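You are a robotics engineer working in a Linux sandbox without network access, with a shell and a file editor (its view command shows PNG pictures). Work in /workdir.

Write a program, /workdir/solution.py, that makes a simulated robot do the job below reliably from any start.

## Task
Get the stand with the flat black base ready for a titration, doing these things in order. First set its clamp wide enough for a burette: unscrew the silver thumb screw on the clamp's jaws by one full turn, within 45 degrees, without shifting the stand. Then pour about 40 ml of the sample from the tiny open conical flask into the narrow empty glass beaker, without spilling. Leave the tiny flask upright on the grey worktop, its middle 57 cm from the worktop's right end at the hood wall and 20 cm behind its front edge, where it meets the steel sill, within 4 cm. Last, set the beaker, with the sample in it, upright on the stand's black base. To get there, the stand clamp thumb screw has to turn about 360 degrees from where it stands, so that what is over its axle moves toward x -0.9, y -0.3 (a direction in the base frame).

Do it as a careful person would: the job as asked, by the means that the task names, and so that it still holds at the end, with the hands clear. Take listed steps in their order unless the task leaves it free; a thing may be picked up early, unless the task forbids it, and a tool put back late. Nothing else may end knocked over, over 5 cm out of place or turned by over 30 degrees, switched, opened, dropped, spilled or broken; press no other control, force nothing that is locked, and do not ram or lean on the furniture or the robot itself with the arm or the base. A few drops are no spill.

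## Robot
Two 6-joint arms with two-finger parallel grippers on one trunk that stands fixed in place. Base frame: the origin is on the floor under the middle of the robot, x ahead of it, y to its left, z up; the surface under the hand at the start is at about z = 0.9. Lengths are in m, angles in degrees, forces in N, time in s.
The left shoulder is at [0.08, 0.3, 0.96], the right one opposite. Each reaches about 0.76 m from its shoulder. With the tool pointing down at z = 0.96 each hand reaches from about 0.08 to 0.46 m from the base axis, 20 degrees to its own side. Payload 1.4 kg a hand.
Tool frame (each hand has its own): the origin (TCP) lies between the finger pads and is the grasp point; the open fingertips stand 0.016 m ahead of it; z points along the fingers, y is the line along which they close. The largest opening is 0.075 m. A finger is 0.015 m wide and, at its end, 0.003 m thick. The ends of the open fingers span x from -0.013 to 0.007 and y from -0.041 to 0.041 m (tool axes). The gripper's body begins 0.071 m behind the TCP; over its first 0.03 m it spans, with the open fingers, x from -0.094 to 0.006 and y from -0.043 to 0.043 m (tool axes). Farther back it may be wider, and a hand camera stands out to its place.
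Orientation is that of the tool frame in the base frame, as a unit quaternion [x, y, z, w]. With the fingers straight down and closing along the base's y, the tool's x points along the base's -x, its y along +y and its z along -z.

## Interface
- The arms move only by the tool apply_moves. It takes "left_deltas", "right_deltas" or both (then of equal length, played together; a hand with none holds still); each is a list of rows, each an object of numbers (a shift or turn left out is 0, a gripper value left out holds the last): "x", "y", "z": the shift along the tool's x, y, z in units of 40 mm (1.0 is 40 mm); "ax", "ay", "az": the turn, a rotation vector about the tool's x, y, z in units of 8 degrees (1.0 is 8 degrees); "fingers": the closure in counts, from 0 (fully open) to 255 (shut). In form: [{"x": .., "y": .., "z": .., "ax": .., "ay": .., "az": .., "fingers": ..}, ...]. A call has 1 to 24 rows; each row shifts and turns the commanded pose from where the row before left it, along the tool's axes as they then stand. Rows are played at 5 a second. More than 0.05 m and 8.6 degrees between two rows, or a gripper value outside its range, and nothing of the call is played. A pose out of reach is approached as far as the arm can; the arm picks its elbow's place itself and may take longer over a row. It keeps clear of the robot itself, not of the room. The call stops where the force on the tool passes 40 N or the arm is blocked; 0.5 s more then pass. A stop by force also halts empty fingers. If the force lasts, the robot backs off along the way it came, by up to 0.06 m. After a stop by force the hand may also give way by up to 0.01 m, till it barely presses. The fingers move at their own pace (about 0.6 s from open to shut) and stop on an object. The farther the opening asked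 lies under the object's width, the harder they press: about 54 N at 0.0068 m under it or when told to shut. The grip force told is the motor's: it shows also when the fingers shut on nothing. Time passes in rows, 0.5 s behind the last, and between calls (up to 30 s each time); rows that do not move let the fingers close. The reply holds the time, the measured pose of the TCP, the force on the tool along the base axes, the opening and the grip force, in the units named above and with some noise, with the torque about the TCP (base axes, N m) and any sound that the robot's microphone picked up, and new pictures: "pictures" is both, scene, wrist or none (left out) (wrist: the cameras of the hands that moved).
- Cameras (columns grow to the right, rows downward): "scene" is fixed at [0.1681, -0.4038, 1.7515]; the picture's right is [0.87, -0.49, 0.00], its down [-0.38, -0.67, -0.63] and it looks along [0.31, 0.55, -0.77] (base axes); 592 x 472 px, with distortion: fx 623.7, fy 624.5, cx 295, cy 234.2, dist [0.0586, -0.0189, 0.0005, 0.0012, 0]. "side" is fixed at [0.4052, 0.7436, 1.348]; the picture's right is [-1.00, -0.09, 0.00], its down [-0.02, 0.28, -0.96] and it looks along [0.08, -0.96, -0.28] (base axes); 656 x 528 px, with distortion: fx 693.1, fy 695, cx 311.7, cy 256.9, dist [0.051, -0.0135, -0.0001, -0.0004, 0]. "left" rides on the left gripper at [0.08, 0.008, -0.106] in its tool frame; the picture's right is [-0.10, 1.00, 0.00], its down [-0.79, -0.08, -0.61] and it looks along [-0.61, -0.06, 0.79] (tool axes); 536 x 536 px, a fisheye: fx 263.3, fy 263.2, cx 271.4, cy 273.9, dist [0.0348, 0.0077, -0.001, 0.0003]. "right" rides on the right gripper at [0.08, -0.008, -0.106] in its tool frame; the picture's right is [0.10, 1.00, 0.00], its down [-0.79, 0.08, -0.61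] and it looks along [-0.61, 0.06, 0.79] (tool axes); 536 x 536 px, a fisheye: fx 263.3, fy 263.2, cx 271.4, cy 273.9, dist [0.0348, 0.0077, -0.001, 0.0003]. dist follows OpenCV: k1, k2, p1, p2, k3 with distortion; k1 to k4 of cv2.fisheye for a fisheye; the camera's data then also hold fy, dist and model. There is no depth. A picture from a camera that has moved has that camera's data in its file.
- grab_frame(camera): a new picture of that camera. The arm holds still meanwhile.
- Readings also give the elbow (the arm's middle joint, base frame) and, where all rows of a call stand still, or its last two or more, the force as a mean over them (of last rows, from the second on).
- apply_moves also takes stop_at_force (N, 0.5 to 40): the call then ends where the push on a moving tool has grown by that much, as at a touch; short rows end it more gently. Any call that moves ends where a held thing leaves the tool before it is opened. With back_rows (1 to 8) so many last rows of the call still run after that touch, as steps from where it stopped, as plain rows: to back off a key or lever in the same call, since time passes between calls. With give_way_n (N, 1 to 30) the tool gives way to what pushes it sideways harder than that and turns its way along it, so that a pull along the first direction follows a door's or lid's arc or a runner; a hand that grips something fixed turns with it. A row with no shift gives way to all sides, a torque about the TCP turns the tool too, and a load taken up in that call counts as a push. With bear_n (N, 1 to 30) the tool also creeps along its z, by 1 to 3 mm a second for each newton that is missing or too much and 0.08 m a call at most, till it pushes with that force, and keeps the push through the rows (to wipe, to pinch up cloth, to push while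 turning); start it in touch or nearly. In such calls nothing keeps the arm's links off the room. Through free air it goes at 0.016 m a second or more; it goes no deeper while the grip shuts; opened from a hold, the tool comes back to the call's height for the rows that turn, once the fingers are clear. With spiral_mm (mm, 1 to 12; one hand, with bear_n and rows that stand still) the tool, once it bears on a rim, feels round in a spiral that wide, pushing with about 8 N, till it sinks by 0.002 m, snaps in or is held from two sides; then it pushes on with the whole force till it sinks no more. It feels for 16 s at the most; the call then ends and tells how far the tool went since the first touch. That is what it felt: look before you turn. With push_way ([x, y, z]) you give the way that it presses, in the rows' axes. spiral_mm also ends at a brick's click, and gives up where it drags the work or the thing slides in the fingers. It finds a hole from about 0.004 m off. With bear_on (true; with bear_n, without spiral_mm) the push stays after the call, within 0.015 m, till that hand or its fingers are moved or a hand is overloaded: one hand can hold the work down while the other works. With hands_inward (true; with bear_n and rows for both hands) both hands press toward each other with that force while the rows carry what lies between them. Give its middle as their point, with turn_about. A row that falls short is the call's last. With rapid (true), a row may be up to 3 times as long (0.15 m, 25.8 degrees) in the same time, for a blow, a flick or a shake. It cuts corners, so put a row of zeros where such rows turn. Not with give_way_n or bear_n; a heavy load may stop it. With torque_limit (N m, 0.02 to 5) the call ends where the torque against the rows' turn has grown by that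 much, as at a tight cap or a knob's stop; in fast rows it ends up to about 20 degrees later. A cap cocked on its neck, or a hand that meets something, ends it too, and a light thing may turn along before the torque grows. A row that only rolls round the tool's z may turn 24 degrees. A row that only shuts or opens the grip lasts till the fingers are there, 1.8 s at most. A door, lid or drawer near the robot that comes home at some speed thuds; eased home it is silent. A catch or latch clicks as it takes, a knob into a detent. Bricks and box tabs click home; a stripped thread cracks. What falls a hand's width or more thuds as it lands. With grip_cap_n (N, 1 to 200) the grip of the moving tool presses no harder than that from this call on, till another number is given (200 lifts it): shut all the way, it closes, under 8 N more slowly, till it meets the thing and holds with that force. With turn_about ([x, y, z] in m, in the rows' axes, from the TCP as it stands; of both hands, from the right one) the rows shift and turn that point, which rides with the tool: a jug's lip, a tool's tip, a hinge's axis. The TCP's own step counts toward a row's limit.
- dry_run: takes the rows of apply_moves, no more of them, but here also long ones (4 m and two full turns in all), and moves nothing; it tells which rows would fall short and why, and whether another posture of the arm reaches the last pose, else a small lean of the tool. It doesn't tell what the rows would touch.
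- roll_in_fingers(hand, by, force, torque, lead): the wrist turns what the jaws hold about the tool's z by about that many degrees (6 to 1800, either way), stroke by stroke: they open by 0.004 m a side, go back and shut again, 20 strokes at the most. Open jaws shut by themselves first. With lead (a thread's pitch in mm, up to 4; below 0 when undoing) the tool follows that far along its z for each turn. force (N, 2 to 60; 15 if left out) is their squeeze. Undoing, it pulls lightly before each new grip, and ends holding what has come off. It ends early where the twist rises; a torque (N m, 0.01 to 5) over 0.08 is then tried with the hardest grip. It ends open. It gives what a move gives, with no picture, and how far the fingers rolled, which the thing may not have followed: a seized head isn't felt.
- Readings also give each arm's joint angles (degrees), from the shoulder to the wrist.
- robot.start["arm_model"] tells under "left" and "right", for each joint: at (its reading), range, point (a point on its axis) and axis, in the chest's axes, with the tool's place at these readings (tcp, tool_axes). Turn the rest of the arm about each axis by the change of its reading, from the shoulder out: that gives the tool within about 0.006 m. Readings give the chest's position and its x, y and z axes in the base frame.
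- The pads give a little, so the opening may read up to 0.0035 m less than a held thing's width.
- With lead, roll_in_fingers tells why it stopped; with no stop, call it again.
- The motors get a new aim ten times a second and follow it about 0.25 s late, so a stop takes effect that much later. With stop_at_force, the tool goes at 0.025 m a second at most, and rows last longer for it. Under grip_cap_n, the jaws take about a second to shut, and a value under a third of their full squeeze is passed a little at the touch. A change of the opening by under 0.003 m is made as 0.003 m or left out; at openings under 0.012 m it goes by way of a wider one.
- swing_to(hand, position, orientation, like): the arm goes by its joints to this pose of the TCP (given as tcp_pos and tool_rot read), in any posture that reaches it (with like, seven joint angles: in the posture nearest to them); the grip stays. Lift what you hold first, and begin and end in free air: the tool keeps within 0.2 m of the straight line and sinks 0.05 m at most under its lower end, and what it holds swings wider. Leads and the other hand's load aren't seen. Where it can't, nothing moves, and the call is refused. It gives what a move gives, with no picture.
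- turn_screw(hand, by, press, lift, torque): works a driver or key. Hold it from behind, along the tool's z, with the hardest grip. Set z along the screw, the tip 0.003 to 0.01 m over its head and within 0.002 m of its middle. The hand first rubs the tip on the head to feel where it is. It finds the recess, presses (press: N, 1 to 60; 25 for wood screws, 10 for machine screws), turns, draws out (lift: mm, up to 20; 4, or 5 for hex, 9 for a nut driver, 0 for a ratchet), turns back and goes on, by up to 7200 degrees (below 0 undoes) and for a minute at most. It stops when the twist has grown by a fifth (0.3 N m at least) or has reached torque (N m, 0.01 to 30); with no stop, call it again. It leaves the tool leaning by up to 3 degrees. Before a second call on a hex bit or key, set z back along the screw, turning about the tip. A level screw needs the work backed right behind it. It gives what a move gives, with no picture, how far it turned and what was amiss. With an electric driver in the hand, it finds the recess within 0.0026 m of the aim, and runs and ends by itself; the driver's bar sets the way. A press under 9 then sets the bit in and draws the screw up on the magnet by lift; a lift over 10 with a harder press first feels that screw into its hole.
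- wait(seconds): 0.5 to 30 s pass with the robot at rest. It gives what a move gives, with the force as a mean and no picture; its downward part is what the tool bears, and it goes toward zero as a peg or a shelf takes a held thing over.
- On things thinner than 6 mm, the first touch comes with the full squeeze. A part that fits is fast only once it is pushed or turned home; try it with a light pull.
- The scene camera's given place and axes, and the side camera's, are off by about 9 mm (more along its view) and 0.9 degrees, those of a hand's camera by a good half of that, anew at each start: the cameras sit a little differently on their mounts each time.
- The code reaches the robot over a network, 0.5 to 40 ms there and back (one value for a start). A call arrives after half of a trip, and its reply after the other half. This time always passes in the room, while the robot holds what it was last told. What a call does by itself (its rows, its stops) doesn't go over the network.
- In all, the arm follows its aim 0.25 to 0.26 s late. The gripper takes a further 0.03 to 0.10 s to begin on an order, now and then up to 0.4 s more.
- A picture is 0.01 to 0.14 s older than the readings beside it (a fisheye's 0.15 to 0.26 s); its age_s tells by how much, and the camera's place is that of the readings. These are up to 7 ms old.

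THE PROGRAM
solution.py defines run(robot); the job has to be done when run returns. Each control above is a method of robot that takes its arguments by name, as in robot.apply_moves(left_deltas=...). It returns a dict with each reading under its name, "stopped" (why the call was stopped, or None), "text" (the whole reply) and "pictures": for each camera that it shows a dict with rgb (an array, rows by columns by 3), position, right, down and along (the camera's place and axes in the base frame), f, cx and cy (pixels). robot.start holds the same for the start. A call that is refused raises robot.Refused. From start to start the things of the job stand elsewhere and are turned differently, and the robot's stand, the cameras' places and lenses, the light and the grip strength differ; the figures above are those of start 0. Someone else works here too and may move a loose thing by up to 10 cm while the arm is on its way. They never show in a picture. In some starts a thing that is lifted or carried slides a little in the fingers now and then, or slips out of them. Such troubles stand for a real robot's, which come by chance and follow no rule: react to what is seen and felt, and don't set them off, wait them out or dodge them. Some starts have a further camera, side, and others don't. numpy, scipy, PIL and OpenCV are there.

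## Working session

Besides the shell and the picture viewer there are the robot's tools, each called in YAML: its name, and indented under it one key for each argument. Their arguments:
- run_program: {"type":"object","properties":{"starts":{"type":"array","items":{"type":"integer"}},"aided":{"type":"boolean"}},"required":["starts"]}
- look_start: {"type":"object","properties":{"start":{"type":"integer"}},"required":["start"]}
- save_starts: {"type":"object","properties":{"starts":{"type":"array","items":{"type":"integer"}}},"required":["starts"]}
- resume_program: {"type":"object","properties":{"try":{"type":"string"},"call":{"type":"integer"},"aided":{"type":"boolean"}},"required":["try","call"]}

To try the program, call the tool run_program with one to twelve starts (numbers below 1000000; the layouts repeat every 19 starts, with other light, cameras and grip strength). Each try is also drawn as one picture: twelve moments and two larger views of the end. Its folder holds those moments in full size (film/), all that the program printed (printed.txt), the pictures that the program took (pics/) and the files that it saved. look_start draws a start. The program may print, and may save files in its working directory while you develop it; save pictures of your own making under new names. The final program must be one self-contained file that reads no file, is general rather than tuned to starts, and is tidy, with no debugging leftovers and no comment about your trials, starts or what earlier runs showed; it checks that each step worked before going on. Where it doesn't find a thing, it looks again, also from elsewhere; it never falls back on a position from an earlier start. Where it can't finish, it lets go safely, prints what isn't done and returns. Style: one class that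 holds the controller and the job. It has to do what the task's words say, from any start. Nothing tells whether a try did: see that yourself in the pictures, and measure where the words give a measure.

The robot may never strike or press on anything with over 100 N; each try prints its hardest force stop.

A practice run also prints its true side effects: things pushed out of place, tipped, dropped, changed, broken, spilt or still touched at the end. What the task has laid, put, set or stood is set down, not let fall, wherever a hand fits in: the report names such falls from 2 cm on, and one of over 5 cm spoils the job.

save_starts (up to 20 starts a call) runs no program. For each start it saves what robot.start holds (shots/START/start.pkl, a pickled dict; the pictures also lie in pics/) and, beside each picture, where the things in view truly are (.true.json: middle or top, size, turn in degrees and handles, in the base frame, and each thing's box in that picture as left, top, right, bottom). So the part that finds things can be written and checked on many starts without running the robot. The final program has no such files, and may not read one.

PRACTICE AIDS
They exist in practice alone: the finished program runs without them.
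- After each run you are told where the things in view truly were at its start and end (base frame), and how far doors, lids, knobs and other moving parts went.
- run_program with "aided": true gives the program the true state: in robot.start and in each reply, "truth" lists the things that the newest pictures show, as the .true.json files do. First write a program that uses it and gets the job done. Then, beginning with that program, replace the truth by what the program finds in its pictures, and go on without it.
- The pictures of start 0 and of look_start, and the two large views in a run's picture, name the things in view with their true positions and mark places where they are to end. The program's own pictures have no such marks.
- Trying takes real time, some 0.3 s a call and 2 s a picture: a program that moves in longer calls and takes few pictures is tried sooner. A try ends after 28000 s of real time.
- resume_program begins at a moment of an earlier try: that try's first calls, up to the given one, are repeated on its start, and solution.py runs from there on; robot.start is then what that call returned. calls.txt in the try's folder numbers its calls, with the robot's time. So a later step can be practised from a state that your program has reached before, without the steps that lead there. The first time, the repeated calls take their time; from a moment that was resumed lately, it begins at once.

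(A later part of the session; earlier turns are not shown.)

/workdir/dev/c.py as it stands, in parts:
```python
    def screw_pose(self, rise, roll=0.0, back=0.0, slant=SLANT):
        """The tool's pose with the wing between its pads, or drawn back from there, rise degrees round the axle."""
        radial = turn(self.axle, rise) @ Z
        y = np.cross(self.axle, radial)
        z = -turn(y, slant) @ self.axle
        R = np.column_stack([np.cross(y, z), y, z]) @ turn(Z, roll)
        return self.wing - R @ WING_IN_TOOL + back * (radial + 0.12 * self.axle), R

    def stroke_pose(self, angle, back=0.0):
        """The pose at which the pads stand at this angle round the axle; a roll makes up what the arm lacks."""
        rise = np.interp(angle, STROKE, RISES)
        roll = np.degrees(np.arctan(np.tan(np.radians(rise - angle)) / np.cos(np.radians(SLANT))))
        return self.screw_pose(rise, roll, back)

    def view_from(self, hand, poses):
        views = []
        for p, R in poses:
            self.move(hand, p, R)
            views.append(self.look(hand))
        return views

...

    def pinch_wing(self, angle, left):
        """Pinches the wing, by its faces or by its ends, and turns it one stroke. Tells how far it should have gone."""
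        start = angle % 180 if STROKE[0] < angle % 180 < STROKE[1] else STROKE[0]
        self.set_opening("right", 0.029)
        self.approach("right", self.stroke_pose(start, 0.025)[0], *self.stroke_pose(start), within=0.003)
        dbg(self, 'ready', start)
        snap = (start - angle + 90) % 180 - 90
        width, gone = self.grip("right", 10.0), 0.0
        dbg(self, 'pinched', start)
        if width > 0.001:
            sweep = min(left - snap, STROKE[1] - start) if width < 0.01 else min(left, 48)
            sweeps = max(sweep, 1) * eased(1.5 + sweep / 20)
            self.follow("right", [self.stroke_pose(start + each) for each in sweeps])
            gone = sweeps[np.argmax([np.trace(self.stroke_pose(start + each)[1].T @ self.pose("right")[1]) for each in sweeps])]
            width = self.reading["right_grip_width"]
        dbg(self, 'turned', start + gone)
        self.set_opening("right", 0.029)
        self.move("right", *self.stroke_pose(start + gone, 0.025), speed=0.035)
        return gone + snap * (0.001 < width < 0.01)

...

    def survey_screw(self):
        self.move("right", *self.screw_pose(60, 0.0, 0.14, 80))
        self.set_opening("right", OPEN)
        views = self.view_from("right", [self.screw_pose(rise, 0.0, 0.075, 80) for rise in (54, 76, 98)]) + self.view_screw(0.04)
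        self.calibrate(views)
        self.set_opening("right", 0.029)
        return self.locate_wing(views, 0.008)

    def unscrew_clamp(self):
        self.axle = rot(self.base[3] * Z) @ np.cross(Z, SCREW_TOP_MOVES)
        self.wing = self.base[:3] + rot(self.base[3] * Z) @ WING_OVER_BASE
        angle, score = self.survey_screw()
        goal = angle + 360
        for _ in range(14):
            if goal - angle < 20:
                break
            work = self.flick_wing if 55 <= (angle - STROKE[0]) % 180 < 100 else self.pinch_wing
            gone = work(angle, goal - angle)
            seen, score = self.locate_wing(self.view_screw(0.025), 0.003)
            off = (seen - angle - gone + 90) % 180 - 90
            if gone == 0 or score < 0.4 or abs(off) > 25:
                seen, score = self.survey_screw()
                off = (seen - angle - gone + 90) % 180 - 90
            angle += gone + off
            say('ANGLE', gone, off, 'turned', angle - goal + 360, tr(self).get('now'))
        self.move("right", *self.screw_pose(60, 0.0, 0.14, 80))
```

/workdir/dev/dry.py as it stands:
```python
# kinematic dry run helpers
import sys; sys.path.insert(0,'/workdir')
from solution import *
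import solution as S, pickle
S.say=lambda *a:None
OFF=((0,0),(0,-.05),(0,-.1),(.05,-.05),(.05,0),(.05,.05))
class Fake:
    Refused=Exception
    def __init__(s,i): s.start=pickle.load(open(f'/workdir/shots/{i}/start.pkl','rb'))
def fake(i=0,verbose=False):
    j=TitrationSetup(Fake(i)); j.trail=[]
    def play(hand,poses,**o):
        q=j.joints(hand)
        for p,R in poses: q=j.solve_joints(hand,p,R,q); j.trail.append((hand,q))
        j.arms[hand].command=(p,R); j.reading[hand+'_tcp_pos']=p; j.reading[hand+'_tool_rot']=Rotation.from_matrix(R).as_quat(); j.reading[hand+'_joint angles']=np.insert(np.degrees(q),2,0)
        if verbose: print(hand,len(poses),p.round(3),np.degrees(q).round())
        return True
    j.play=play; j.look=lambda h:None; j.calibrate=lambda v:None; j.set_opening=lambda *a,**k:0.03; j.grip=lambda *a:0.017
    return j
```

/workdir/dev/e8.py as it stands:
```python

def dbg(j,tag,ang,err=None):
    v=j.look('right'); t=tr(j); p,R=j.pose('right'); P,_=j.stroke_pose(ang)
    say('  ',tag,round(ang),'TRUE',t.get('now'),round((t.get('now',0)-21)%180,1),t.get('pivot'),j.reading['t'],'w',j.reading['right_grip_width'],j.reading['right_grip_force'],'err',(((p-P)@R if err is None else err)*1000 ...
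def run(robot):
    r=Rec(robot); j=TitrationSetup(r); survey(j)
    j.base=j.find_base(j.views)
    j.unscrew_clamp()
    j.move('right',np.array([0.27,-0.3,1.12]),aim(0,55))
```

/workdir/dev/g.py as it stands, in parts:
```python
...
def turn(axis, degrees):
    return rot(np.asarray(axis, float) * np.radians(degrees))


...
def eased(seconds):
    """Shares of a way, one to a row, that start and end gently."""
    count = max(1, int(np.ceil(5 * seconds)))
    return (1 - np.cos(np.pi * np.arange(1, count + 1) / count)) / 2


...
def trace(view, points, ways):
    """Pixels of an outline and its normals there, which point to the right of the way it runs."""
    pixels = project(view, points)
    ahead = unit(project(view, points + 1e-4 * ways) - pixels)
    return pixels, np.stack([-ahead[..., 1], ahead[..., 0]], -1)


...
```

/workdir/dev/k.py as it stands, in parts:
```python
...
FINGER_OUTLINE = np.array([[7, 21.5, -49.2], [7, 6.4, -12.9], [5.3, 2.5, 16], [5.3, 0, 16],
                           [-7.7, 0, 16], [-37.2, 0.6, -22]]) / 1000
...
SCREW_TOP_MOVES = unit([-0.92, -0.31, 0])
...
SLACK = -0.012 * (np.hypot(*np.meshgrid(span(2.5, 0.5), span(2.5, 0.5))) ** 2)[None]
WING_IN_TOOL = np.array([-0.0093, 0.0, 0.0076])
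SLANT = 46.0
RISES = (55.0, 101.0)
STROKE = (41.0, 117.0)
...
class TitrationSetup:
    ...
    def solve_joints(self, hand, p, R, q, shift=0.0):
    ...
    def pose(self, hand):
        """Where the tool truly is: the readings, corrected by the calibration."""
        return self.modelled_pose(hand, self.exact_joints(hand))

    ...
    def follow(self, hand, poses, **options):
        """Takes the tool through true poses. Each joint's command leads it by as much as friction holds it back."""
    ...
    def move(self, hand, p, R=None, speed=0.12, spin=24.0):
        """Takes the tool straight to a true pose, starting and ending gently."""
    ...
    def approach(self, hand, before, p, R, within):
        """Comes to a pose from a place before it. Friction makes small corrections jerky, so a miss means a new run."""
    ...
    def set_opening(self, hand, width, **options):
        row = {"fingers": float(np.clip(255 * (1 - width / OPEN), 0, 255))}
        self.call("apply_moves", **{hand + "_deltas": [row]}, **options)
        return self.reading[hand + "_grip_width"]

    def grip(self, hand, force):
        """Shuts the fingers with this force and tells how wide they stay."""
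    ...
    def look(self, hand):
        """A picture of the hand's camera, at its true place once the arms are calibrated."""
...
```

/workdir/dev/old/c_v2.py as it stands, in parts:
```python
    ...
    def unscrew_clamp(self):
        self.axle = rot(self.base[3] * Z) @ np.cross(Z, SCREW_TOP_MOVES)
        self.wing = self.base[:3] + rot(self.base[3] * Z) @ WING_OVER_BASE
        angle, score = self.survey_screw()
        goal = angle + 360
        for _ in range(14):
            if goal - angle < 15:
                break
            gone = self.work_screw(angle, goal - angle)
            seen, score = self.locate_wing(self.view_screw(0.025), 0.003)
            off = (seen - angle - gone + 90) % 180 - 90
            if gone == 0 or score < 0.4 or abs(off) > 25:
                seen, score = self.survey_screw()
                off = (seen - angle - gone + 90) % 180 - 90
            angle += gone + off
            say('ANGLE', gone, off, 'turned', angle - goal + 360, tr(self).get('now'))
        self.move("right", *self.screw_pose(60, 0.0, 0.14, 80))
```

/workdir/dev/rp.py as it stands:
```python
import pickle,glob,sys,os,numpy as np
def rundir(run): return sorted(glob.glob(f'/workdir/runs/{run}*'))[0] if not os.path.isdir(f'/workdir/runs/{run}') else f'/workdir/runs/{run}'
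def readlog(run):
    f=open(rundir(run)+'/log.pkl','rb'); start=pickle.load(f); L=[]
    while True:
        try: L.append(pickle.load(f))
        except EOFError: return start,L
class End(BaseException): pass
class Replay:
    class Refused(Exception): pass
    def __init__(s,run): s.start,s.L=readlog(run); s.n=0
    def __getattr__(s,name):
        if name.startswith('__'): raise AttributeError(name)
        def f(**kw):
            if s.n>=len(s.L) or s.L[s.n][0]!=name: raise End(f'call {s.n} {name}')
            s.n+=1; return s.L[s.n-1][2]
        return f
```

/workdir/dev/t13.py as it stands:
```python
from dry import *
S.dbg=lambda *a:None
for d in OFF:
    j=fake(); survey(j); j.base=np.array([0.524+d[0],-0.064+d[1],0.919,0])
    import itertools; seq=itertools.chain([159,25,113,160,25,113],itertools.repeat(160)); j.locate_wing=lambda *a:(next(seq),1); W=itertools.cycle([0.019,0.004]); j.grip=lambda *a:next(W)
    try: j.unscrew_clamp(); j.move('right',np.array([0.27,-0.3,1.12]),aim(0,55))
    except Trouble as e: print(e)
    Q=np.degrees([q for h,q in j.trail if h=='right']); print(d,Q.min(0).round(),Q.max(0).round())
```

View /workdir/pics/a.png

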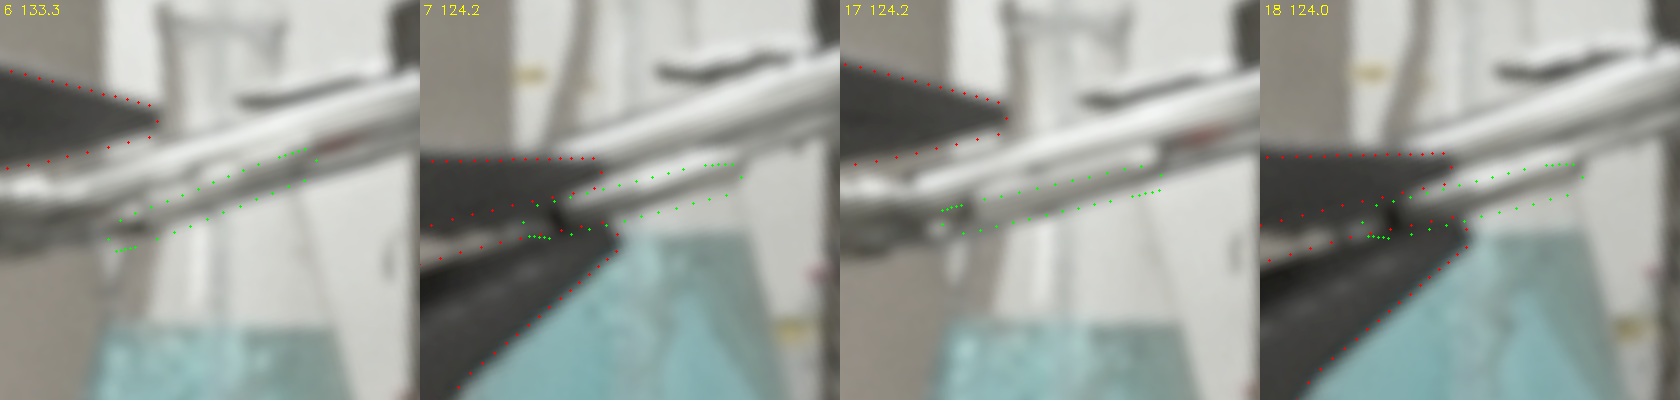

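```bash
cd /workdir/dev; python3 - <<'E'
import rp
s,L=rp.readlog('012_start5')
k=[i for i,(n,kw,r) in enumerate(L) if 'grip_cap_n' in kw]
print(k[:4])
for i in range(k[1]-4,k[1]+7):
    n,kw,rep=L[i]
    if n!='grab_frame': print(i,n,{k:(len(v) if isinstance(v,list) else v) for k,v in kw.items()},rep.get('t'),rep.get('right_grip_width'),rep.get('right_grip_force'),rep.get('right_tcp_pos'),rep['right_joint angles'],rep['right_contact_force'],rep['right_ft_torque'])
print(L[k[1]][2]['text'][:200]); print([l for l in L[k[1]][2]['text'].split('\n') if not l.startswith(('left','right','t:','chest','truth'))][:5])
E
sed -n 66,76p /workdir/runs/012_start5/calls.txt | cut -c1-150
```

```text
[57, 75, 106, 137]
71 apply_moves {'right_deltas': 1} 125.1 0.0362 0.0 [0.5956, -0.0659, 1.1176] [14.6, 36.3, 0.0, 46.7, 45.4, 43.3, -76.1] [0.1, -0.7, -1.0] [0.0, 0.0, 0.02]
72 apply_moves {'right_deltas': 14} 128.4 0.0362 0.1 [0.5822, -0.0656, 1.0845] [15.1, 28.5, 0.0, 111.7, -61.2, 43.4, -90.8] [-0.8, -0.3, 1.6] [-0.01, 0.12, -0.06]
73 apply_moves {'right_deltas': 5} 129.9 0.0362 0.1 [0.605, -0.0573, 1.0902] [15.3, 32.4, 0.0, 104.0, -57.7, 43.5, -90.8] [-3.3, -2.0, 0.1] [-0.01, -0.05, 0.02]
75 apply_moves {'right_deltas': 1, 'grip_cap_n': 10.0} 133.2 0.003 13.0 [0.6044, -0.057, 1.102] [15.3, 32.5, 0.0, 103.4, -59.5, 43.4, -91.4] [-2.8, -2.9, 0.5] [0.11, -0.04, -0.08]
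76 wait {'seconds': 0.5} 134.2 0.003 13.4 [0.6044, -0.057, 1.102] [15.3, 32.5, 0.0, 103.4, -59.5, 43.4, -91.4] [-3.7, -1.0, 0.6] [0.12, -0.1, -0.06]
78 apply_moves {'right_deltas': 1} 135.1 0.0359 0.1 [0.6055, -0.0565, 1.0957] [15.3, 32.5, 0.0, 103.4, -57.8, 43.4, -91.4] [-1.7, -1.3, 0.8] [-0.01, -0.14, 0.02]
79 apply_moves {'right_deltas': 7} 137.0 0.0359 0.2 [0.5726, -0.0685, 1.0825] [15.1, 27.1, 0.0, 114.6, -62.8, 43.4, -90.7] [3.8, 1.6, -1.0] [-0.02, 0.07, -0.04]
80 apply_moves {'right_deltas': 1} 137.9 0.03 0.1 [0.572, -0.0682, 1.0833] [15.1, 27.0, 0.0, 114.7, -62.8, 43.4, -90.6] [3.0, 1.6, -3.0] [0.0, 0.02, 0.01]
81 apply_moves {'right_deltas': 6} 139.6 0.03 0.0 [0.5982, -0.0635, 1.1073] [14.4, 31.8, 0.0, 104.7, -57.9, 42.7, -112.6] [-4.3, -0.5, 0.5] [0.05, 0.03, -0.01]
t: 133.2
left_tcp_pos: [0.2689, 0.3, 1.1208]
left_tool_rot: [-0.001, 0.953, 0.0, 0.303]
left_contact_force: [0.6, -0.4, 1.0]
left_mean force: [0.38, -0.03, 0.34]
left_ft_torque: [-0.05, -0.03, -0.02]

[]
66 117.4 s apply_moves
67 117.4 s grab_frame
68 120.0 s apply_moves
69 120.0 s grab_frame
70 122.5 s apply_moves
71 122.5 s grab_frame
72 125.1 s apply_moves
73 128.4 s apply_moves
74 129.9 s apply_moves
75 129.9 s grab_frame
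76 133.2 s apply_moves
```

```bash
cd /workdir/dev; export OMP_NUM_THREADS=1; cat > t19.py <<'E'
from dry import *
j=fake(); j.axle=np.cross(Z,SCREW_TOP_MOVES)
j.arms['right'].limits=j.arms['right'].limits+np.radians([4,-4])   # solve_joints allows 2 deg over
for slant in (36,40,46):
  for off in (20,32):
    roll=np.degrees(np.arctan(np.tan(np.radians(off))/np.cos(np.radians(slant))))
    out=[]
    for d in OFF:
        j.wing=np.array([0.5565+d[0],-0.093+d[1],1.11]); ok=[]
        for rise in range(40,112,3):
            q=np.radians([15,30,80,0,45,-70.])
            try:
                for b in (0,0.025): q=j.solve_joints('right',*j.screw_pose(rise,roll,b,slant),q)
                ok.append(rise)
            except Trouble: pass
        out.append((ok[0],ok[-1]) if ok else None)
    p,R=j.screw_pose(55,roll,0,slant); rad=turn(j.axle,90)@Z
    c=[(p+R@((FINGER_OUTLINE[4]+0.0145*Y)*[1,s,1])-j.wing)@np.column_stack([j.axle,rad,Z])*1000 for s in(1,-1)]
    print(slant,off,round(roll),'tilt',round(np.degrees(np.arcsin(R[:,1]@j.axle))),out,np.round(c,1).tolist())
E
python3 t19.py
```

```text
36 20 24 tilt -14 [(46, 109), (49, 106), (58, 100), (58, 109), (58, 109), (55, 109)] [[-9.4, 6.9, -12.1], [-2.4, -16.2, 4.0]]
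36 32 38 tilt -21 [(49, 109), (52, 106), (58, 100), (61, 109), (58, 109), (58, 109)] [[-11.3, 8.1, -9.5], [-0.8, -16.8, 1.1]]
40 20 25 tilt -16 [(43, 109), (46, 106), (52, 103), (58, 109), (55, 109), (55, 109)] [[-9.5, 6.5, -12.3], [-1.5, -16.4, 3.7]]
40 32 39 tilt -24 [(46, 109), (49, 106), (55, 103), (58, 109), (58, 109), (58, 109)] [[-11.5, 7.6, -9.6], [0.3, -16.8, 0.7]]
46 20 28 tilt -20 [(43, 109), (43, 109), (49, 103), (52, 109), (52, 109), (55, 109)] [[-9.7, 5.9, -12.5], [0.0, -16.5, 3.2]]
46 32 42 tilt -29 [(46, 109), (46, 109), (49, 106), (55, 109), (55, 109), (55, 109)] [[-12.0, 6.7, -9.8], [2.0, -16.7, 0.2]]
```

```bash
cd /workdir/dev; cp c.py old/c_v3.py; python3 - <<'E'
s=open('c.py').read()
a=s.index("    def stroke_pose"); b=s.index("    def view_from")
s=s[:a]+'''    def stroke_pose(self, angle, back=0.0):
        """The pose at which the pads stand at this angle round the axle; a roll makes up what the arm lacks."""
        rise = np.interp(angle, STROKE, RISES)
        roll = np.degrees(np.arctan(np.tan(np.radians(rise - angle)) / np.cos(np.radians(SLANT))))
        return self.screw_pose(rise, roll, back)

'''+s[b:]
a=s.index("    def pinch_wing"); b=s.index("    def survey_screw")
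s=s[:a]+'''    def about_axle(self, pose, angle):
        R = turn(self.axle, angle)
        return self.wing + R @ (pose[0] - self.wing), R @ pose[1]

    def work_screw(self, angle, left):
        """Pinches the wing, by its faces or by its ends, and turns it one stroke. Tells how far it should have gone."""
        ahead = (angle - STROKE[0]) % 180
        by_ends = 66 < ahead < 115
        start = STROKE[0] + (min(ahead - 88, 14) if by_ends else ahead * (ahead <= 66))
        p, R = self.stroke_pose(start)
        p, away = p - 0.002 * by_ends * self.axle, self.stroke_pose(start, 0.025)[0] - p
        self.approach("right", p + away, p, R, within=0.003)
        dbg(self, 'ready', start)
        width, gone = self.grip("right", 20.0 if by_ends else 12.0), 0.0
        dbg(self, 'pinched', start)
        snap = (start - angle + 90) % 180 - 90
        if width > 0.001:
            by_ends = width > 0.012
            sweep = min(left, RISES[1] - RISES[0] - 0.6 * max(start - STROKE[0], 0)) if by_ends else min(left - snap, STROKE[1] - start)
            sweeps = max(sweep, 1) * eased(1.5 + sweep / 20)
            poses = [self.about_axle((p, R), each) if by_ends else self.stroke_pose(start + each) for each in sweeps]
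            self.follow("right", poses)
            reached = np.argmax([np.trace(pose[1].T @ self.pose("right")[1]) for pose in poses])
            gone, width, (p, R) = sweeps[reached], self.reading["right_grip_width"], poses[reached]
            away = turn(self.axle, gone if by_ends else np.diff(np.interp([start, start + gone], STROKE, RISES))[0]) @ away
        dbg(self, 'turned', start + gone, (self.pose("right")[0] - p) @ R)
        self.set_opening("right", 0.029)
        self.move("right", p + away, R, speed=0.035)
        return gone + snap * (0.001 < width < 0.012)

'''+s[b:]
s=s.replace("""work = self.flick_wing if 55 <= (angle - STROKE[0]) % 180 < 100 else self.pinch_wing
            gone = work(angle, goal - angle)""","gone = self.work_screw(angle, goal - angle)")
s=s.replace("goal = angle + 360","goal = angle + TURN").replace("angle - goal + 360","angle - goal + TURN").replace("range(14)","range(STROKES)")
open('c.py','w').write(s)
s=open('e8.py').read()
s="TURN=700;STROKES=11\n"+s.replace("def dbg(j,tag,ang,err=None):\n    v=j.look('right');","def dbg(j,tag,ang,err=None):\n    v=j.look('right');")
open('e8.py','w').write(s)
s=open('t13.py').read()
s=s.replace("[159,25,113,160,25,113]","[159,25,113,160,25,113,108,140,20]").replace("cycle([0.019,0.004])","cycle([0.019,0.004,0.019])")
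open('t13.py','w').write(s)
E
export OMP_NUM_THREADS=1; ./build.sh g.py k.py s.py c.py harness.py sv.py e8.py; python3 t13.py; ls ../runs/012_start5
```

```text
(0, 0) [  -0.  -27.   56.  -72.   36. -110.] [ 38.  26. 143.  77. 109.  74.]
(0, -0.05) [  -0.  -27.   56.  -75.   28. -107.] [ 38.  26. 147.  77. 109.  74.]
(0, -0.1) [  -8.  -27.   56.  -82.   20. -107.] [ 38.  28. 149.  77. 109.  74.]
(0.05, -0.05) [  -0.  -27.   32.  -71.   28. -107.] [ 38.  44. 136.  77. 109.  74.]
(0.05, 0) [  -0.  -27.   35.  -68.   35. -110.] [ 38.  43. 133.  77. 109.  74.]
(0.05, 0.05) [  -0.  -27.   28.  -66.   41. -112.] [ 38.  47. 128.  77. 109.  74.]
calib16_6.pkl
calls.txt
dbg.txt
film
film.png
log.pkl
pics
printed.txt
solution.py
```

run_program:
  starts: [5]
  aided: true

```text
start 5: the program ran to its end; ended at 392 s after 261 calls; force stops 0; side effects: none; picture: runs/013_start5/film.png
truly, at the start (base frame, m): stand clamp thumb screw middle [0.607, -0.042, 1.11], turned to 0.0 degrees (shut 0.0, open 720.0); tiny conical flask middle [0.51, 0.2, 0.953], turned -90.0 degrees; narrow beaker middle [0.498, 0.118, 0.941], turned 173.0 degrees; hood worktop middle [0.775, 0.955, 0.885], turned -90.0 degrees; retort stand base top [0.567, -0.037, 0.919], turned -90.0 degrees; stir knob middle [0.479, 0.29, 0.966], turned to 90.0 degrees (shut 0.0, open 270.0); pump plug middle [0.341, -0.455, 0.985], turned -117.0 degrees; spare hose middle [0.477, -0.21, 0.892]; pliers handle middle [0.507, -0.318, 0.907], turned to -0.0 degrees (shut 0.0, open 24.0); heat knob middle [0.479, 0.385, 0.966], turned to 0.0 degrees (shut 0.0, open 270.0); pliers middle [0.521, -0.291, 0.907], turned 173.0 degrees; white wipe middle [0.542, -0.386, 0.901], its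 own corners [[0.486, -0.359, 0.901], [0.489, -0.359, 0.902], [0.598, -0.362, 0.902], [0.595, -0.362, 0.901]], 55% lying open; hotplate stirrer middle [0.563, 0.338, 1.15], turned -90.0 degrees; cold water valve middle [0.33, -0.451, 1.135], turned to 180.0 degrees (shut 0.0, open 180.0); vacuum hose middle [0.366, -0.531, 0.706]; filter flask middle [0.63, -0.271, 0.975], turned -90.0 degrees
truly, at the end (base frame, m): stand clamp thumb screw middle [0.609, -0.041, 1.11], turned to 673.6 degrees (shut 0.0, open 720.0); tiny conical flask middle [0.51, 0.2, 0.953], turned -90.0 degrees; narrow beaker middle [0.498, 0.118, 0.941], turned 173.0 degrees; hood worktop middle [0.775, 0.955, 0.885], turned -90.0 degrees; retort stand base top [0.569, -0.037, 0.919], turned -89.0 degrees; cold water valve middle [0.33, -0.451, 1.135], turned to 180.0 degrees (shut 0.0, open 180.0); air valve middle [0.33, -0.451, 1.209], turned to -0.0 degrees (shut 0.0, open 180.0); nitrogen valve middle [0.33, -0.451, 1.279], turned to -0.0 degrees (shut 0.0, open 180.0); pump plug middle [0.341, -0.455, 0.985], turned -117.0 degrees; stir knob middle [0.479, 0.29, 0.966], turned to 90.0 degrees (shut 0.0, open 270.0); heat knob middle [0.479, 0.385, 0.966], turned to 0.0 degrees (shut 0.0, open 270.0); pliers handle middle [0.507, -0.318, 0.907], turned to -0.0 degrees (shut 0.0, open 24.0); spare hose middle [0.477, -0.21, 0.892]; pliers middle [0.521, -0.291, 0.907], turned 173.0 degrees; large flask middle [0.598, 0.34, 1.101], turned -104.0 degrees; second hood grey valve middle [0.346, -0.635, 1.108], turned to 0.0 degrees (shut 0.0, open 180.0)
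truly, parts that move: stand clamp thumb screw turns from 0 (shut) to 720 (open) degrees: 0 at the start, 0 to 673.6 on the way, 673.6 at the end; stir knob turns from 0 (shut) to 270 (open) degrees: 90 at the start, 90 to 90 on the way, 90 at the end; pliers handle turns from 0 (shut) to 24 (open) degrees: -0 at the start, -0 to -0 on the way, -0 at the end; heat knob turns from 0 (shut) to 270 (open) degrees: 0 at the start, 0 to 0 on the way, 0 at the end; cold water valve turns from 0 (shut) to 180 (open) degrees: 180 at the start, 180 to 180 on the way, 180 at the end; air valve turns from 0 (shut) to 180 (open) degrees: -0 at the start, -0 to -0 on the way, -0 at the end; nitrogen valve turns from 0 (shut) to 180 (open) degrees: -0 at the start, -0 to -0 on the way, -0 at the end; stand clamp jaw turns from 0 (shut) to 55 (open) degrees: 0.1 at the start, 0.1 to 0.1 on the way, 0.1 at the end
```

```bash
cd /workdir; grep -v "miss\|^wing" runs/013_start5/dbg.txt| cut -c1-130
```

```text
base 1.2293051 [ 0.5731 -0.0097  0.9145  0.0153] 0.9057865059531932
   ready 41 TRUE 0.0 159.0 [0.603, -0.03, 1.11] 104.5 w 0.0286 0.0 err [-0.3 -1.6 -2. ] [-6.0, -1.5, -2.9]
   pinched 41 TRUE 0.5 159.5 [0.603, -0.03, 1.11] 107.1 w 0.0184 9.6 err [ 0.1 -2.4 -1.8] [-3.0, -1.7, -0.3]
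   turned 66 TRUE 28.5 7.5 [0.603, -0.03, 1.11] 109.9 w 0.0 18.2 err [ 8.8  6.7 -2.5] [-1.9, -0.9, -2.3]
ANGLE 24.899324945863643 5.10067505413636 turned 30.0 28.6
   ready 41 TRUE 28.6 7.6 [0.603, -0.03, 1.11] 124.3 w 0.0289 0.0 err [-0.2  2.8  0.9] [-6.6, -2.0, -2.4]
   pinched 41 TRUE 60.8 39.8 [0.603, -0.03, 1.11] 128.0 w 0.0038 13.1 err [ 3.2 -0.5  3.8] [0.7, -1.0, 0.2]
   turned 117 TRUE 135.2 114.2 [0.603, -0.03, 1.11] 134.7 w 0.0038 13.1 err [5.1 0.6 0.1] [2.3, 2.5, 2.9]
ANGLE 106.74305759419383 -1.7430575941938287 turned 135.0 135.1
   ready 27 TRUE 133.7 112.7 [0.603, -0.03, 1.11] 147.8 w 0.0289 0.0 err [-1.3  0.2 -1.1] [-3.4, -1.5, -0.8]
   pinched 27 TRUE 133.8 112.8 [0.603, -0.03, 1.11] 150.1 w 0.0213 17.2 err [-1.7 -0.2 -0.3] [0.8, -0.6, 2.2]
   turned 72 TRUE 178.3 157.3 [0.603, -0.03, 1.11] 155.2 w 0.003 0.1 err [ 8.2  6.3 -4.7] [-2.9, -1.0, 0.1]
ANGLE -43.2462034408854 83.24620344088541 turned 175.0 179.4
   ready 55 TRUE 196.9 175.9 [0.603, -0.03, 1.11] 205.6 w 0.0286 0.0 err [-2.7  1.9  1.5] [-5.4, -2.1, -3.0]
   pinched 55 TRUE 255.4 54.4 [0.603, -0.031, 1.11] 209.3 w 0.0041 18.5 err [-0.3 -1.   2.1] [-5.8, -1.9, 0.1]
   turned 117 TRUE 313.2 112.2 [0.603, -0.031, 1.11] 214.7 w 0.0049 21.7 err [ 2.6 -0.7 -0.1] [-0.1, 1.5, 2.1]
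ANGLE 141.71126432712626 -1.7112643271262868 turned 315.0 313.2
   ready 27 TRUE 319.9 118.9 [0.603, -0.031, 1.11] 229.5 w 0.0289 0.1 err [-0.9  0.8  1.3] [3.8, 0.4, 1.8]
   pinched 27 TRUE 319.8 118.8 [0.603, -0.031, 1.11] 231.9 w 0.0211 16.6 err [ 2.9 -0.5  4.2] [-2.9, -1.9, -0.5]
   turned 66 TRUE 353.4 152.4 [0.603, -0.031, 1.11] 236.4 w 0.0 45.4 err [11.5  7.3 -5.4] [0.0, 0.4, 0.9]
ANGLE 38.57747614739204 -3.5774761473920194 turned 350.0 353.4
   ready 55 TRUE 371.0 170.0 [0.603, -0.031, 1.11] 253.9 w 0.0289 0.1 err [-1.   0.4  2.2] [-6.1, -0.8, -3.5]
   pinched 55 TRUE 371.8 170.8 [0.603, -0.031, 1.11] 256.4 w 0.0189 16.8 err [-0.8  0.   1.8] [-6.6, -1.8, 0.3]
   turned 65 TRUE 444.3 63.3 [0.603, -0.031, 1.11] 258.4 w 0.0038 18.1 err [ 0.6 -0.3 -0.5] [-1.8, -1.8, 1.5]
ANGLE 95.42011891140108 -0.42011891140111857 turned 445.0 444.3
   ready 65 TRUE 444.3 63.3 [0.603, -0.031, 1.11] 276.2 w 0.0289 0.0 err [ 1.2  0.8 -0.2] [-3.8, -1.2, -0.3]
   pinched 65 TRUE 444.1 63.1 [0.603, -0.031, 1.11] 280.1 w 0.0032 13.2 err [0.9 0.5 0.1] [-6.4, -1.8, 0.0]
   turned 116 TRUE 493.3 112.3 [0.603, -0.031, 1.11] 285.0 w 0.0043 14.1 err [ 2.1  0.7 -1.3] [-2.5, 0.0, 1.9]
ANGLE 50.84489295043966 -0.8448929504396574 turned 495.0 493.4
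   ready 27 TRUE 490.5 109.5 [0.603, -0.031, 1.11] 297.4 w 0.0294 0.0 err [-2.2  1.5  0.2] [-8.7, -1.6, -4.4]
   pinched 27 TRUE 486.7 105.7 [0.603, -0.031, 1.11] 299.8 w 0.0213 16.8 err [ 0.8 -0.4  2.7] [-1.7, -0.5, 0.1]
   turned 44 TRUE 491.9 110.9 [0.604, -0.03, 1.11] 302.4 w 0.0 44.9 err [12.2  6.4 -1.1] [-0.8, -0.8, -1.1]
ANGLE 17.353833795761616 -17.353833795761602 turned 495.0 491.9
   ready 27 TRUE 494.3 113.3 [0.604, -0.03, 1.11] 323.1 w 0.0289 0.0 err [0.8 0.3 2.7] [4.2, 0.8, -0.2]
   pinched 27 TRUE 494.2 113.2 [0.604, -0.03, 1.11] 325.4 w 0.0213 17.4 err [-0.5  1.4  1.8] [-4.6, -2.7, -0.7]
   turned 48 TRUE 511.8 130.8 [0.605, -0.03, 1.11] 328.3 w 0.0 17.2 err [10.2  5.9 -1.6] [-0.7, -0.9, -2.2]
ANGLE 21.100675054136357 -1.1006750541363317 turned 515.0 511.8
   ready 47 TRUE 515.9 134.9 [0.605, -0.03, 1.11] 345.9 w 0.0289 0.1 err [-1.2  2.6  0.8] [-10.6, -2.7, -5.7]
   pinched 47 TRUE 516.3 135.3 [0.605, -0.03, 1.11] 348.3 w 0.0197 17.8 err [-1.2 -0.5  1.5] [-6.8, -1.2, -0.8]
   turned 89 TRUE 557.7 176.7 [0.605, -0.03, 1.11] 352.8 w 0.0197 16.7 err [ 1.   0.4 -1. ] [2.1, 0.1, 2.2]
ANGLE 42.11085963213771 7.889140367862296 turned 565.0 561.7
   ready 41 TRUE 561.7 0.7 [0.605, -0.03, 1.11] 365.7 w 0.0286 0.0 err [-0.9  1.7 -0.7] [-6.9, -2.1, -3.4]
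   pinched 41 TRUE 602.4 41.4 [0.605, -0.03, 1.11] 368.6 w 0.0038 13.2 err [ 0.8 -1.6  0.8] [-2.6, -1.5, -1.6]
   turned 117 TRUE 673.1 112.1 [0.605, -0.03, 1.11] 375.3 w 0.0038 13.4 err [ 2.8  1.  -1.2] [0.5, 0.7, 2.3]
ANGLE 111.74305759419383 -1.7430575941938287 turned 675.0 673.6
```

```bash
cd /workdir/dev; python3 - <<'E'
s=open('k.py').read()
s=s.replace("WING_IN_TOOL = np.array([-0.0093, 0.0, 0.0076])","WING_IN_TOOL = np.array([-0.004, 0.0, 0.0105])")
open('k.py','w').write(s)
s=open('c.py').read()
s=s.replace("p, away = p - 0.002 * by_ends * self.axle, self.stroke_pose(start, 0.025)[0] - p","away = self.stroke_pose(start, 0.025)[0] - p")
open('c.py','w').write(s)
E
export OMP_NUM_THREADS=1; ./build.sh g.py k.py s.py c.py harness.py sv.py e8.py; python3 t13.py
```

```text
(0, 0) [  -0.  -27.   56.  -72.   36. -110.] [ 38.  26. 144.  77. 109.  74.]
(0, -0.05) [  -0.  -27.   56.  -76.   28. -107.] [ 38.  26. 148.  77. 109.  74.]
(0, -0.1) [  -8.  -27.   54.  -83.   20. -107.] [ 38.  29. 150.  77. 109.  74.]
(0.05, -0.05) [  -0.  -27.   29.  -72.   28. -107.] [ 38.  45. 137.  77. 109.  74.]
(0.05, 0) [  -0.  -27.   33.  -69.   35. -110.] [ 38.  44. 134.  77. 109.  74.]
(0.05, 0.05) [  -0.  -27.   24.  -67.   41. -112.] [ 38.  48. 128.  77. 109.  74.]
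```

run_program:
  starts: [5]
  aided: true

```text
start 5: the program crashed; ended at 157 s after 104 calls; force stops 0; side effects: none; picture: runs/014_start5/film.png
truly, at the start (base frame, m): stand clamp thumb screw middle [0.607, -0.042, 1.11], turned to 0.0 degrees (shut 0.0, open 720.0); tiny conical flask middle [0.51, 0.2, 0.953], turned -90.0 degrees; narrow beaker middle [0.498, 0.118, 0.941], turned 173.0 degrees; hood worktop middle [0.775, 0.955, 0.885], turned -90.0 degrees; retort stand base top [0.567, -0.037, 0.919], turned -90.0 degrees; stir knob middle [0.479, 0.29, 0.966], turned to 90.0 degrees (shut 0.0, open 270.0); pump plug middle [0.341, -0.455, 0.985], turned -117.0 degrees; spare hose middle [0.477, -0.21, 0.892]; pliers handle middle [0.507, -0.318, 0.907], turned to -0.0 degrees (shut 0.0, open 24.0); heat knob middle [0.479, 0.385, 0.966], turned to 0.0 degrees (shut 0.0, open 270.0); pliers middle [0.521, -0.291, 0.907], turned 173.0 degrees; white wipe middle [0.542, -0.386, 0.901], its own corners [[0.486, -0.359, 0.901], [0.489, -0.359, 0.902], [0.598, -0.362, 0.902], [0.595, -0.362, 0.901]], 55% lying open; hotplate stirrer middle [0.563, 0.338, 1.15], turned -90.0 degrees; cold water valve middle [0.33, -0.451, 1.135], turned to 180.0 degrees (shut 0.0, open 180.0); vacuum hose middle [0.366, -0.531, 0.706]; filter flask middle [0.63, -0.271, 0.975], turned -90.0 degrees
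truly, at the end (base frame, m): stand clamp thumb screw middle [0.607, -0.042, 1.11], turned to 315.4 degrees (shut 0.0, open 720.0); tiny conical flask middle [0.51, 0.2, 0.953], turned -90.0 degrees; narrow beaker middle [0.498, 0.118, 0.941], turned 173.0 degrees; hood worktop middle [0.775, 0.955, 0.885], turned -90.0 degrees; retort stand base top [0.567, -0.037, 0.919], turned -90.0 degrees; stand clamp jaw middle [0.577, -0.024, 1.109], turned to 0.1 degrees (shut 0.0, open 55.0); retort stand middle [0.579, -0.015, 1.21], turned -90.0 degrees; filter funnel middle [0.63, -0.272, 1.167], turned -62.0 degrees; funnel adaptor middle [0.63, -0.279, 1.059], turned -90.0 degrees; funnel clamp middle [0.63, -0.316, 1.09], turned -90.0 degrees; stir knob middle [0.479, 0.29, 0.966], turned to 90.0 degrees (shut 0.0, open 270.0); filter flask middle [0.63, -0.271, 0.975], turned -90.0 degrees; heat knob middle [0.479, 0.385, 0.966], turned to 0.0 degrees (shut 0.0, open 270.0); empty rack middle [0.783, -0.083, 0.928], turned -93.0 degrees; spare hose middle [0.477, -0.21, 0.892]; bottle cap middle [0.828, -0.238, 1.06], turned -138.0 degrees
truly, parts that move: stand clamp thumb screw turns from 0 (shut) to 720 (open) degrees: 0 at the start, 0 to 315.4 on the way, 315.4 at the end; stir knob turns from 0 (shut) to 270 (open) degrees: 90 at the start, 90 to 90 on the way, 90 at the end; pliers handle turns from 0 (shut) to 24 (open) degrees: -0 at the start, -0 to -0 on the way, -0 at the end; heat knob turns from 0 (shut) to 270 (open) degrees: 0 at the start, 0 to 0 on the way, 0 at the end; cold water valve turns from 0 (shut) to 180 (open) degrees: 180 at the start, 180 to 180 on the way, 180 at the end; air valve turns from 0 (shut) to 180 (open) degrees: -0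 at the start, -0 to -0 on the way, -0 at the end; nitrogen valve turns from 0 (shut) to 180 (open) degrees: -0 at the start, -0 to -0 on the way, -0 at the end; stand clamp jaw turns from 0 (shut) to 55 (open) degrees: 0.1 at the start, 0.1 to 0.1 on the way, 0.1 at the end
Traceback (most recent call last):
  File "solution.py", line 690, in run
    j.unscrew_clamp()
    ~~~~~~~~~~~~~~~^^
  File "solution.py", line 643, in unscrew_clamp
    gone = self.work_screw(angle, goal - angle)
  File "solution.py", line 608, in work_screw
    self.approach("right", p + away, p, R, within=0.003)
    ~~~~~~~~~~~~~^^^^^^^^^^^^^^^^^^^^^^^^^^^^^^^^^^^^^^^
  File "solution.py", line 288, in approach
    self.move(hand, p + arm.allowance, R, speed=0.035)
    ~~~~~~~~~^^^^^^^^^^^^^^^^^^^^^^^^^^^^^^^^^^^^^^^^^
  File "solution.py", line 280, in move
    if not self.follow(hand, [(p0 + share * (p - p0), R0 @ rot(share * twist)) for share in shares]):
           ~~~~~~~~~~~^^^^^^^^^^^^^^^^^^^^^^^^^^^^^^^^^^^^^^^^^^^^^^^^^^^^^^^^^^^^^^^^^^^^^^^^^^^^^^
  File "solution.py", line 269, in follow
    wanted = self.motor_angles(hand, p, R, q)
  File "solution.py", line 235, in motor_angles
    q = self.solve_joints(hand, p, R, near + bend, shift=bend)
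  File "solution.py", line 205, in solve_joints
    raise Trouble(f"the {hand} hand does not reach {np.round(p, 3)}")
<run_path>.Trouble: the right hand does not reach [ 0.607 -0.042  1.109]
```

```bash
cd /workdir; grep -v "miss\|^wing" runs/014_start5/dbg.txt| sed 's/TRUE//; s/\[0.60[0-9], -0.03[0-9]*, 1.11\]//' | cut -c1-100
```

```text
base 1.2260088 [ 0.5734 -0.0072  0.9163  0.022 ] 0.9072473517671943
   ready 41  16.5 175.5  93.9 w 0.0286 0.1 err [ 1.  -1.3 -0.7] [-6.6, -2.0, -3.6]
   pinched 41  60.3 39.3  97.7 w 0.0046 14.1 err [ 1.2 -1.1 -0.4] [0.4, -0.9, 2.0]
   turned 117  135.3 114.3  104.4 w 0.0049 14.3 err [ 3.4 -0.5 -1.6] [0.2, 0.3, 2.6]
ANGLE 131.74305759419383 -1.7430575941938287 turned 130.0 135.3
   ready 27  133.0 112.0  116.4 w 0.0289 0.1 err [-0.3  1.1  0.1] [-6.5, -2.1, -2.1]
   pinched 27  133.0 112.0  118.7 w 0.0216 17.6 err [-0.5 -0.3  0.2] [-2.5, -0.8, -0.1]
   turned 73  178.6 157.6  123.2 w 0.0216 16.6 err [ 1.4 -0.4 -1.5] [-0.7, 0.1, 1.3]
ANGLE 46.0 4.0 turned 180.0 185.8
   ready 41  184.4 163.4  136.8 w 0.0286 0.0 err [-0.3  1.5  0.7] [-6.5, -2.1, -2.8]
   pinched 41  240.5 39.5  139.7 w 0.0057 12.7 err [3.  0.1 0.6] [-5.1, -0.6, 0.5]
   turned 117  315.4 114.4  146.4 w 0.0051 12.6 err [ 5.1 -0.1 -1.9] [0.9, 1.5, 2.3]
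ANGLE 132.0 -2.0 turned 310.0 315.4
```

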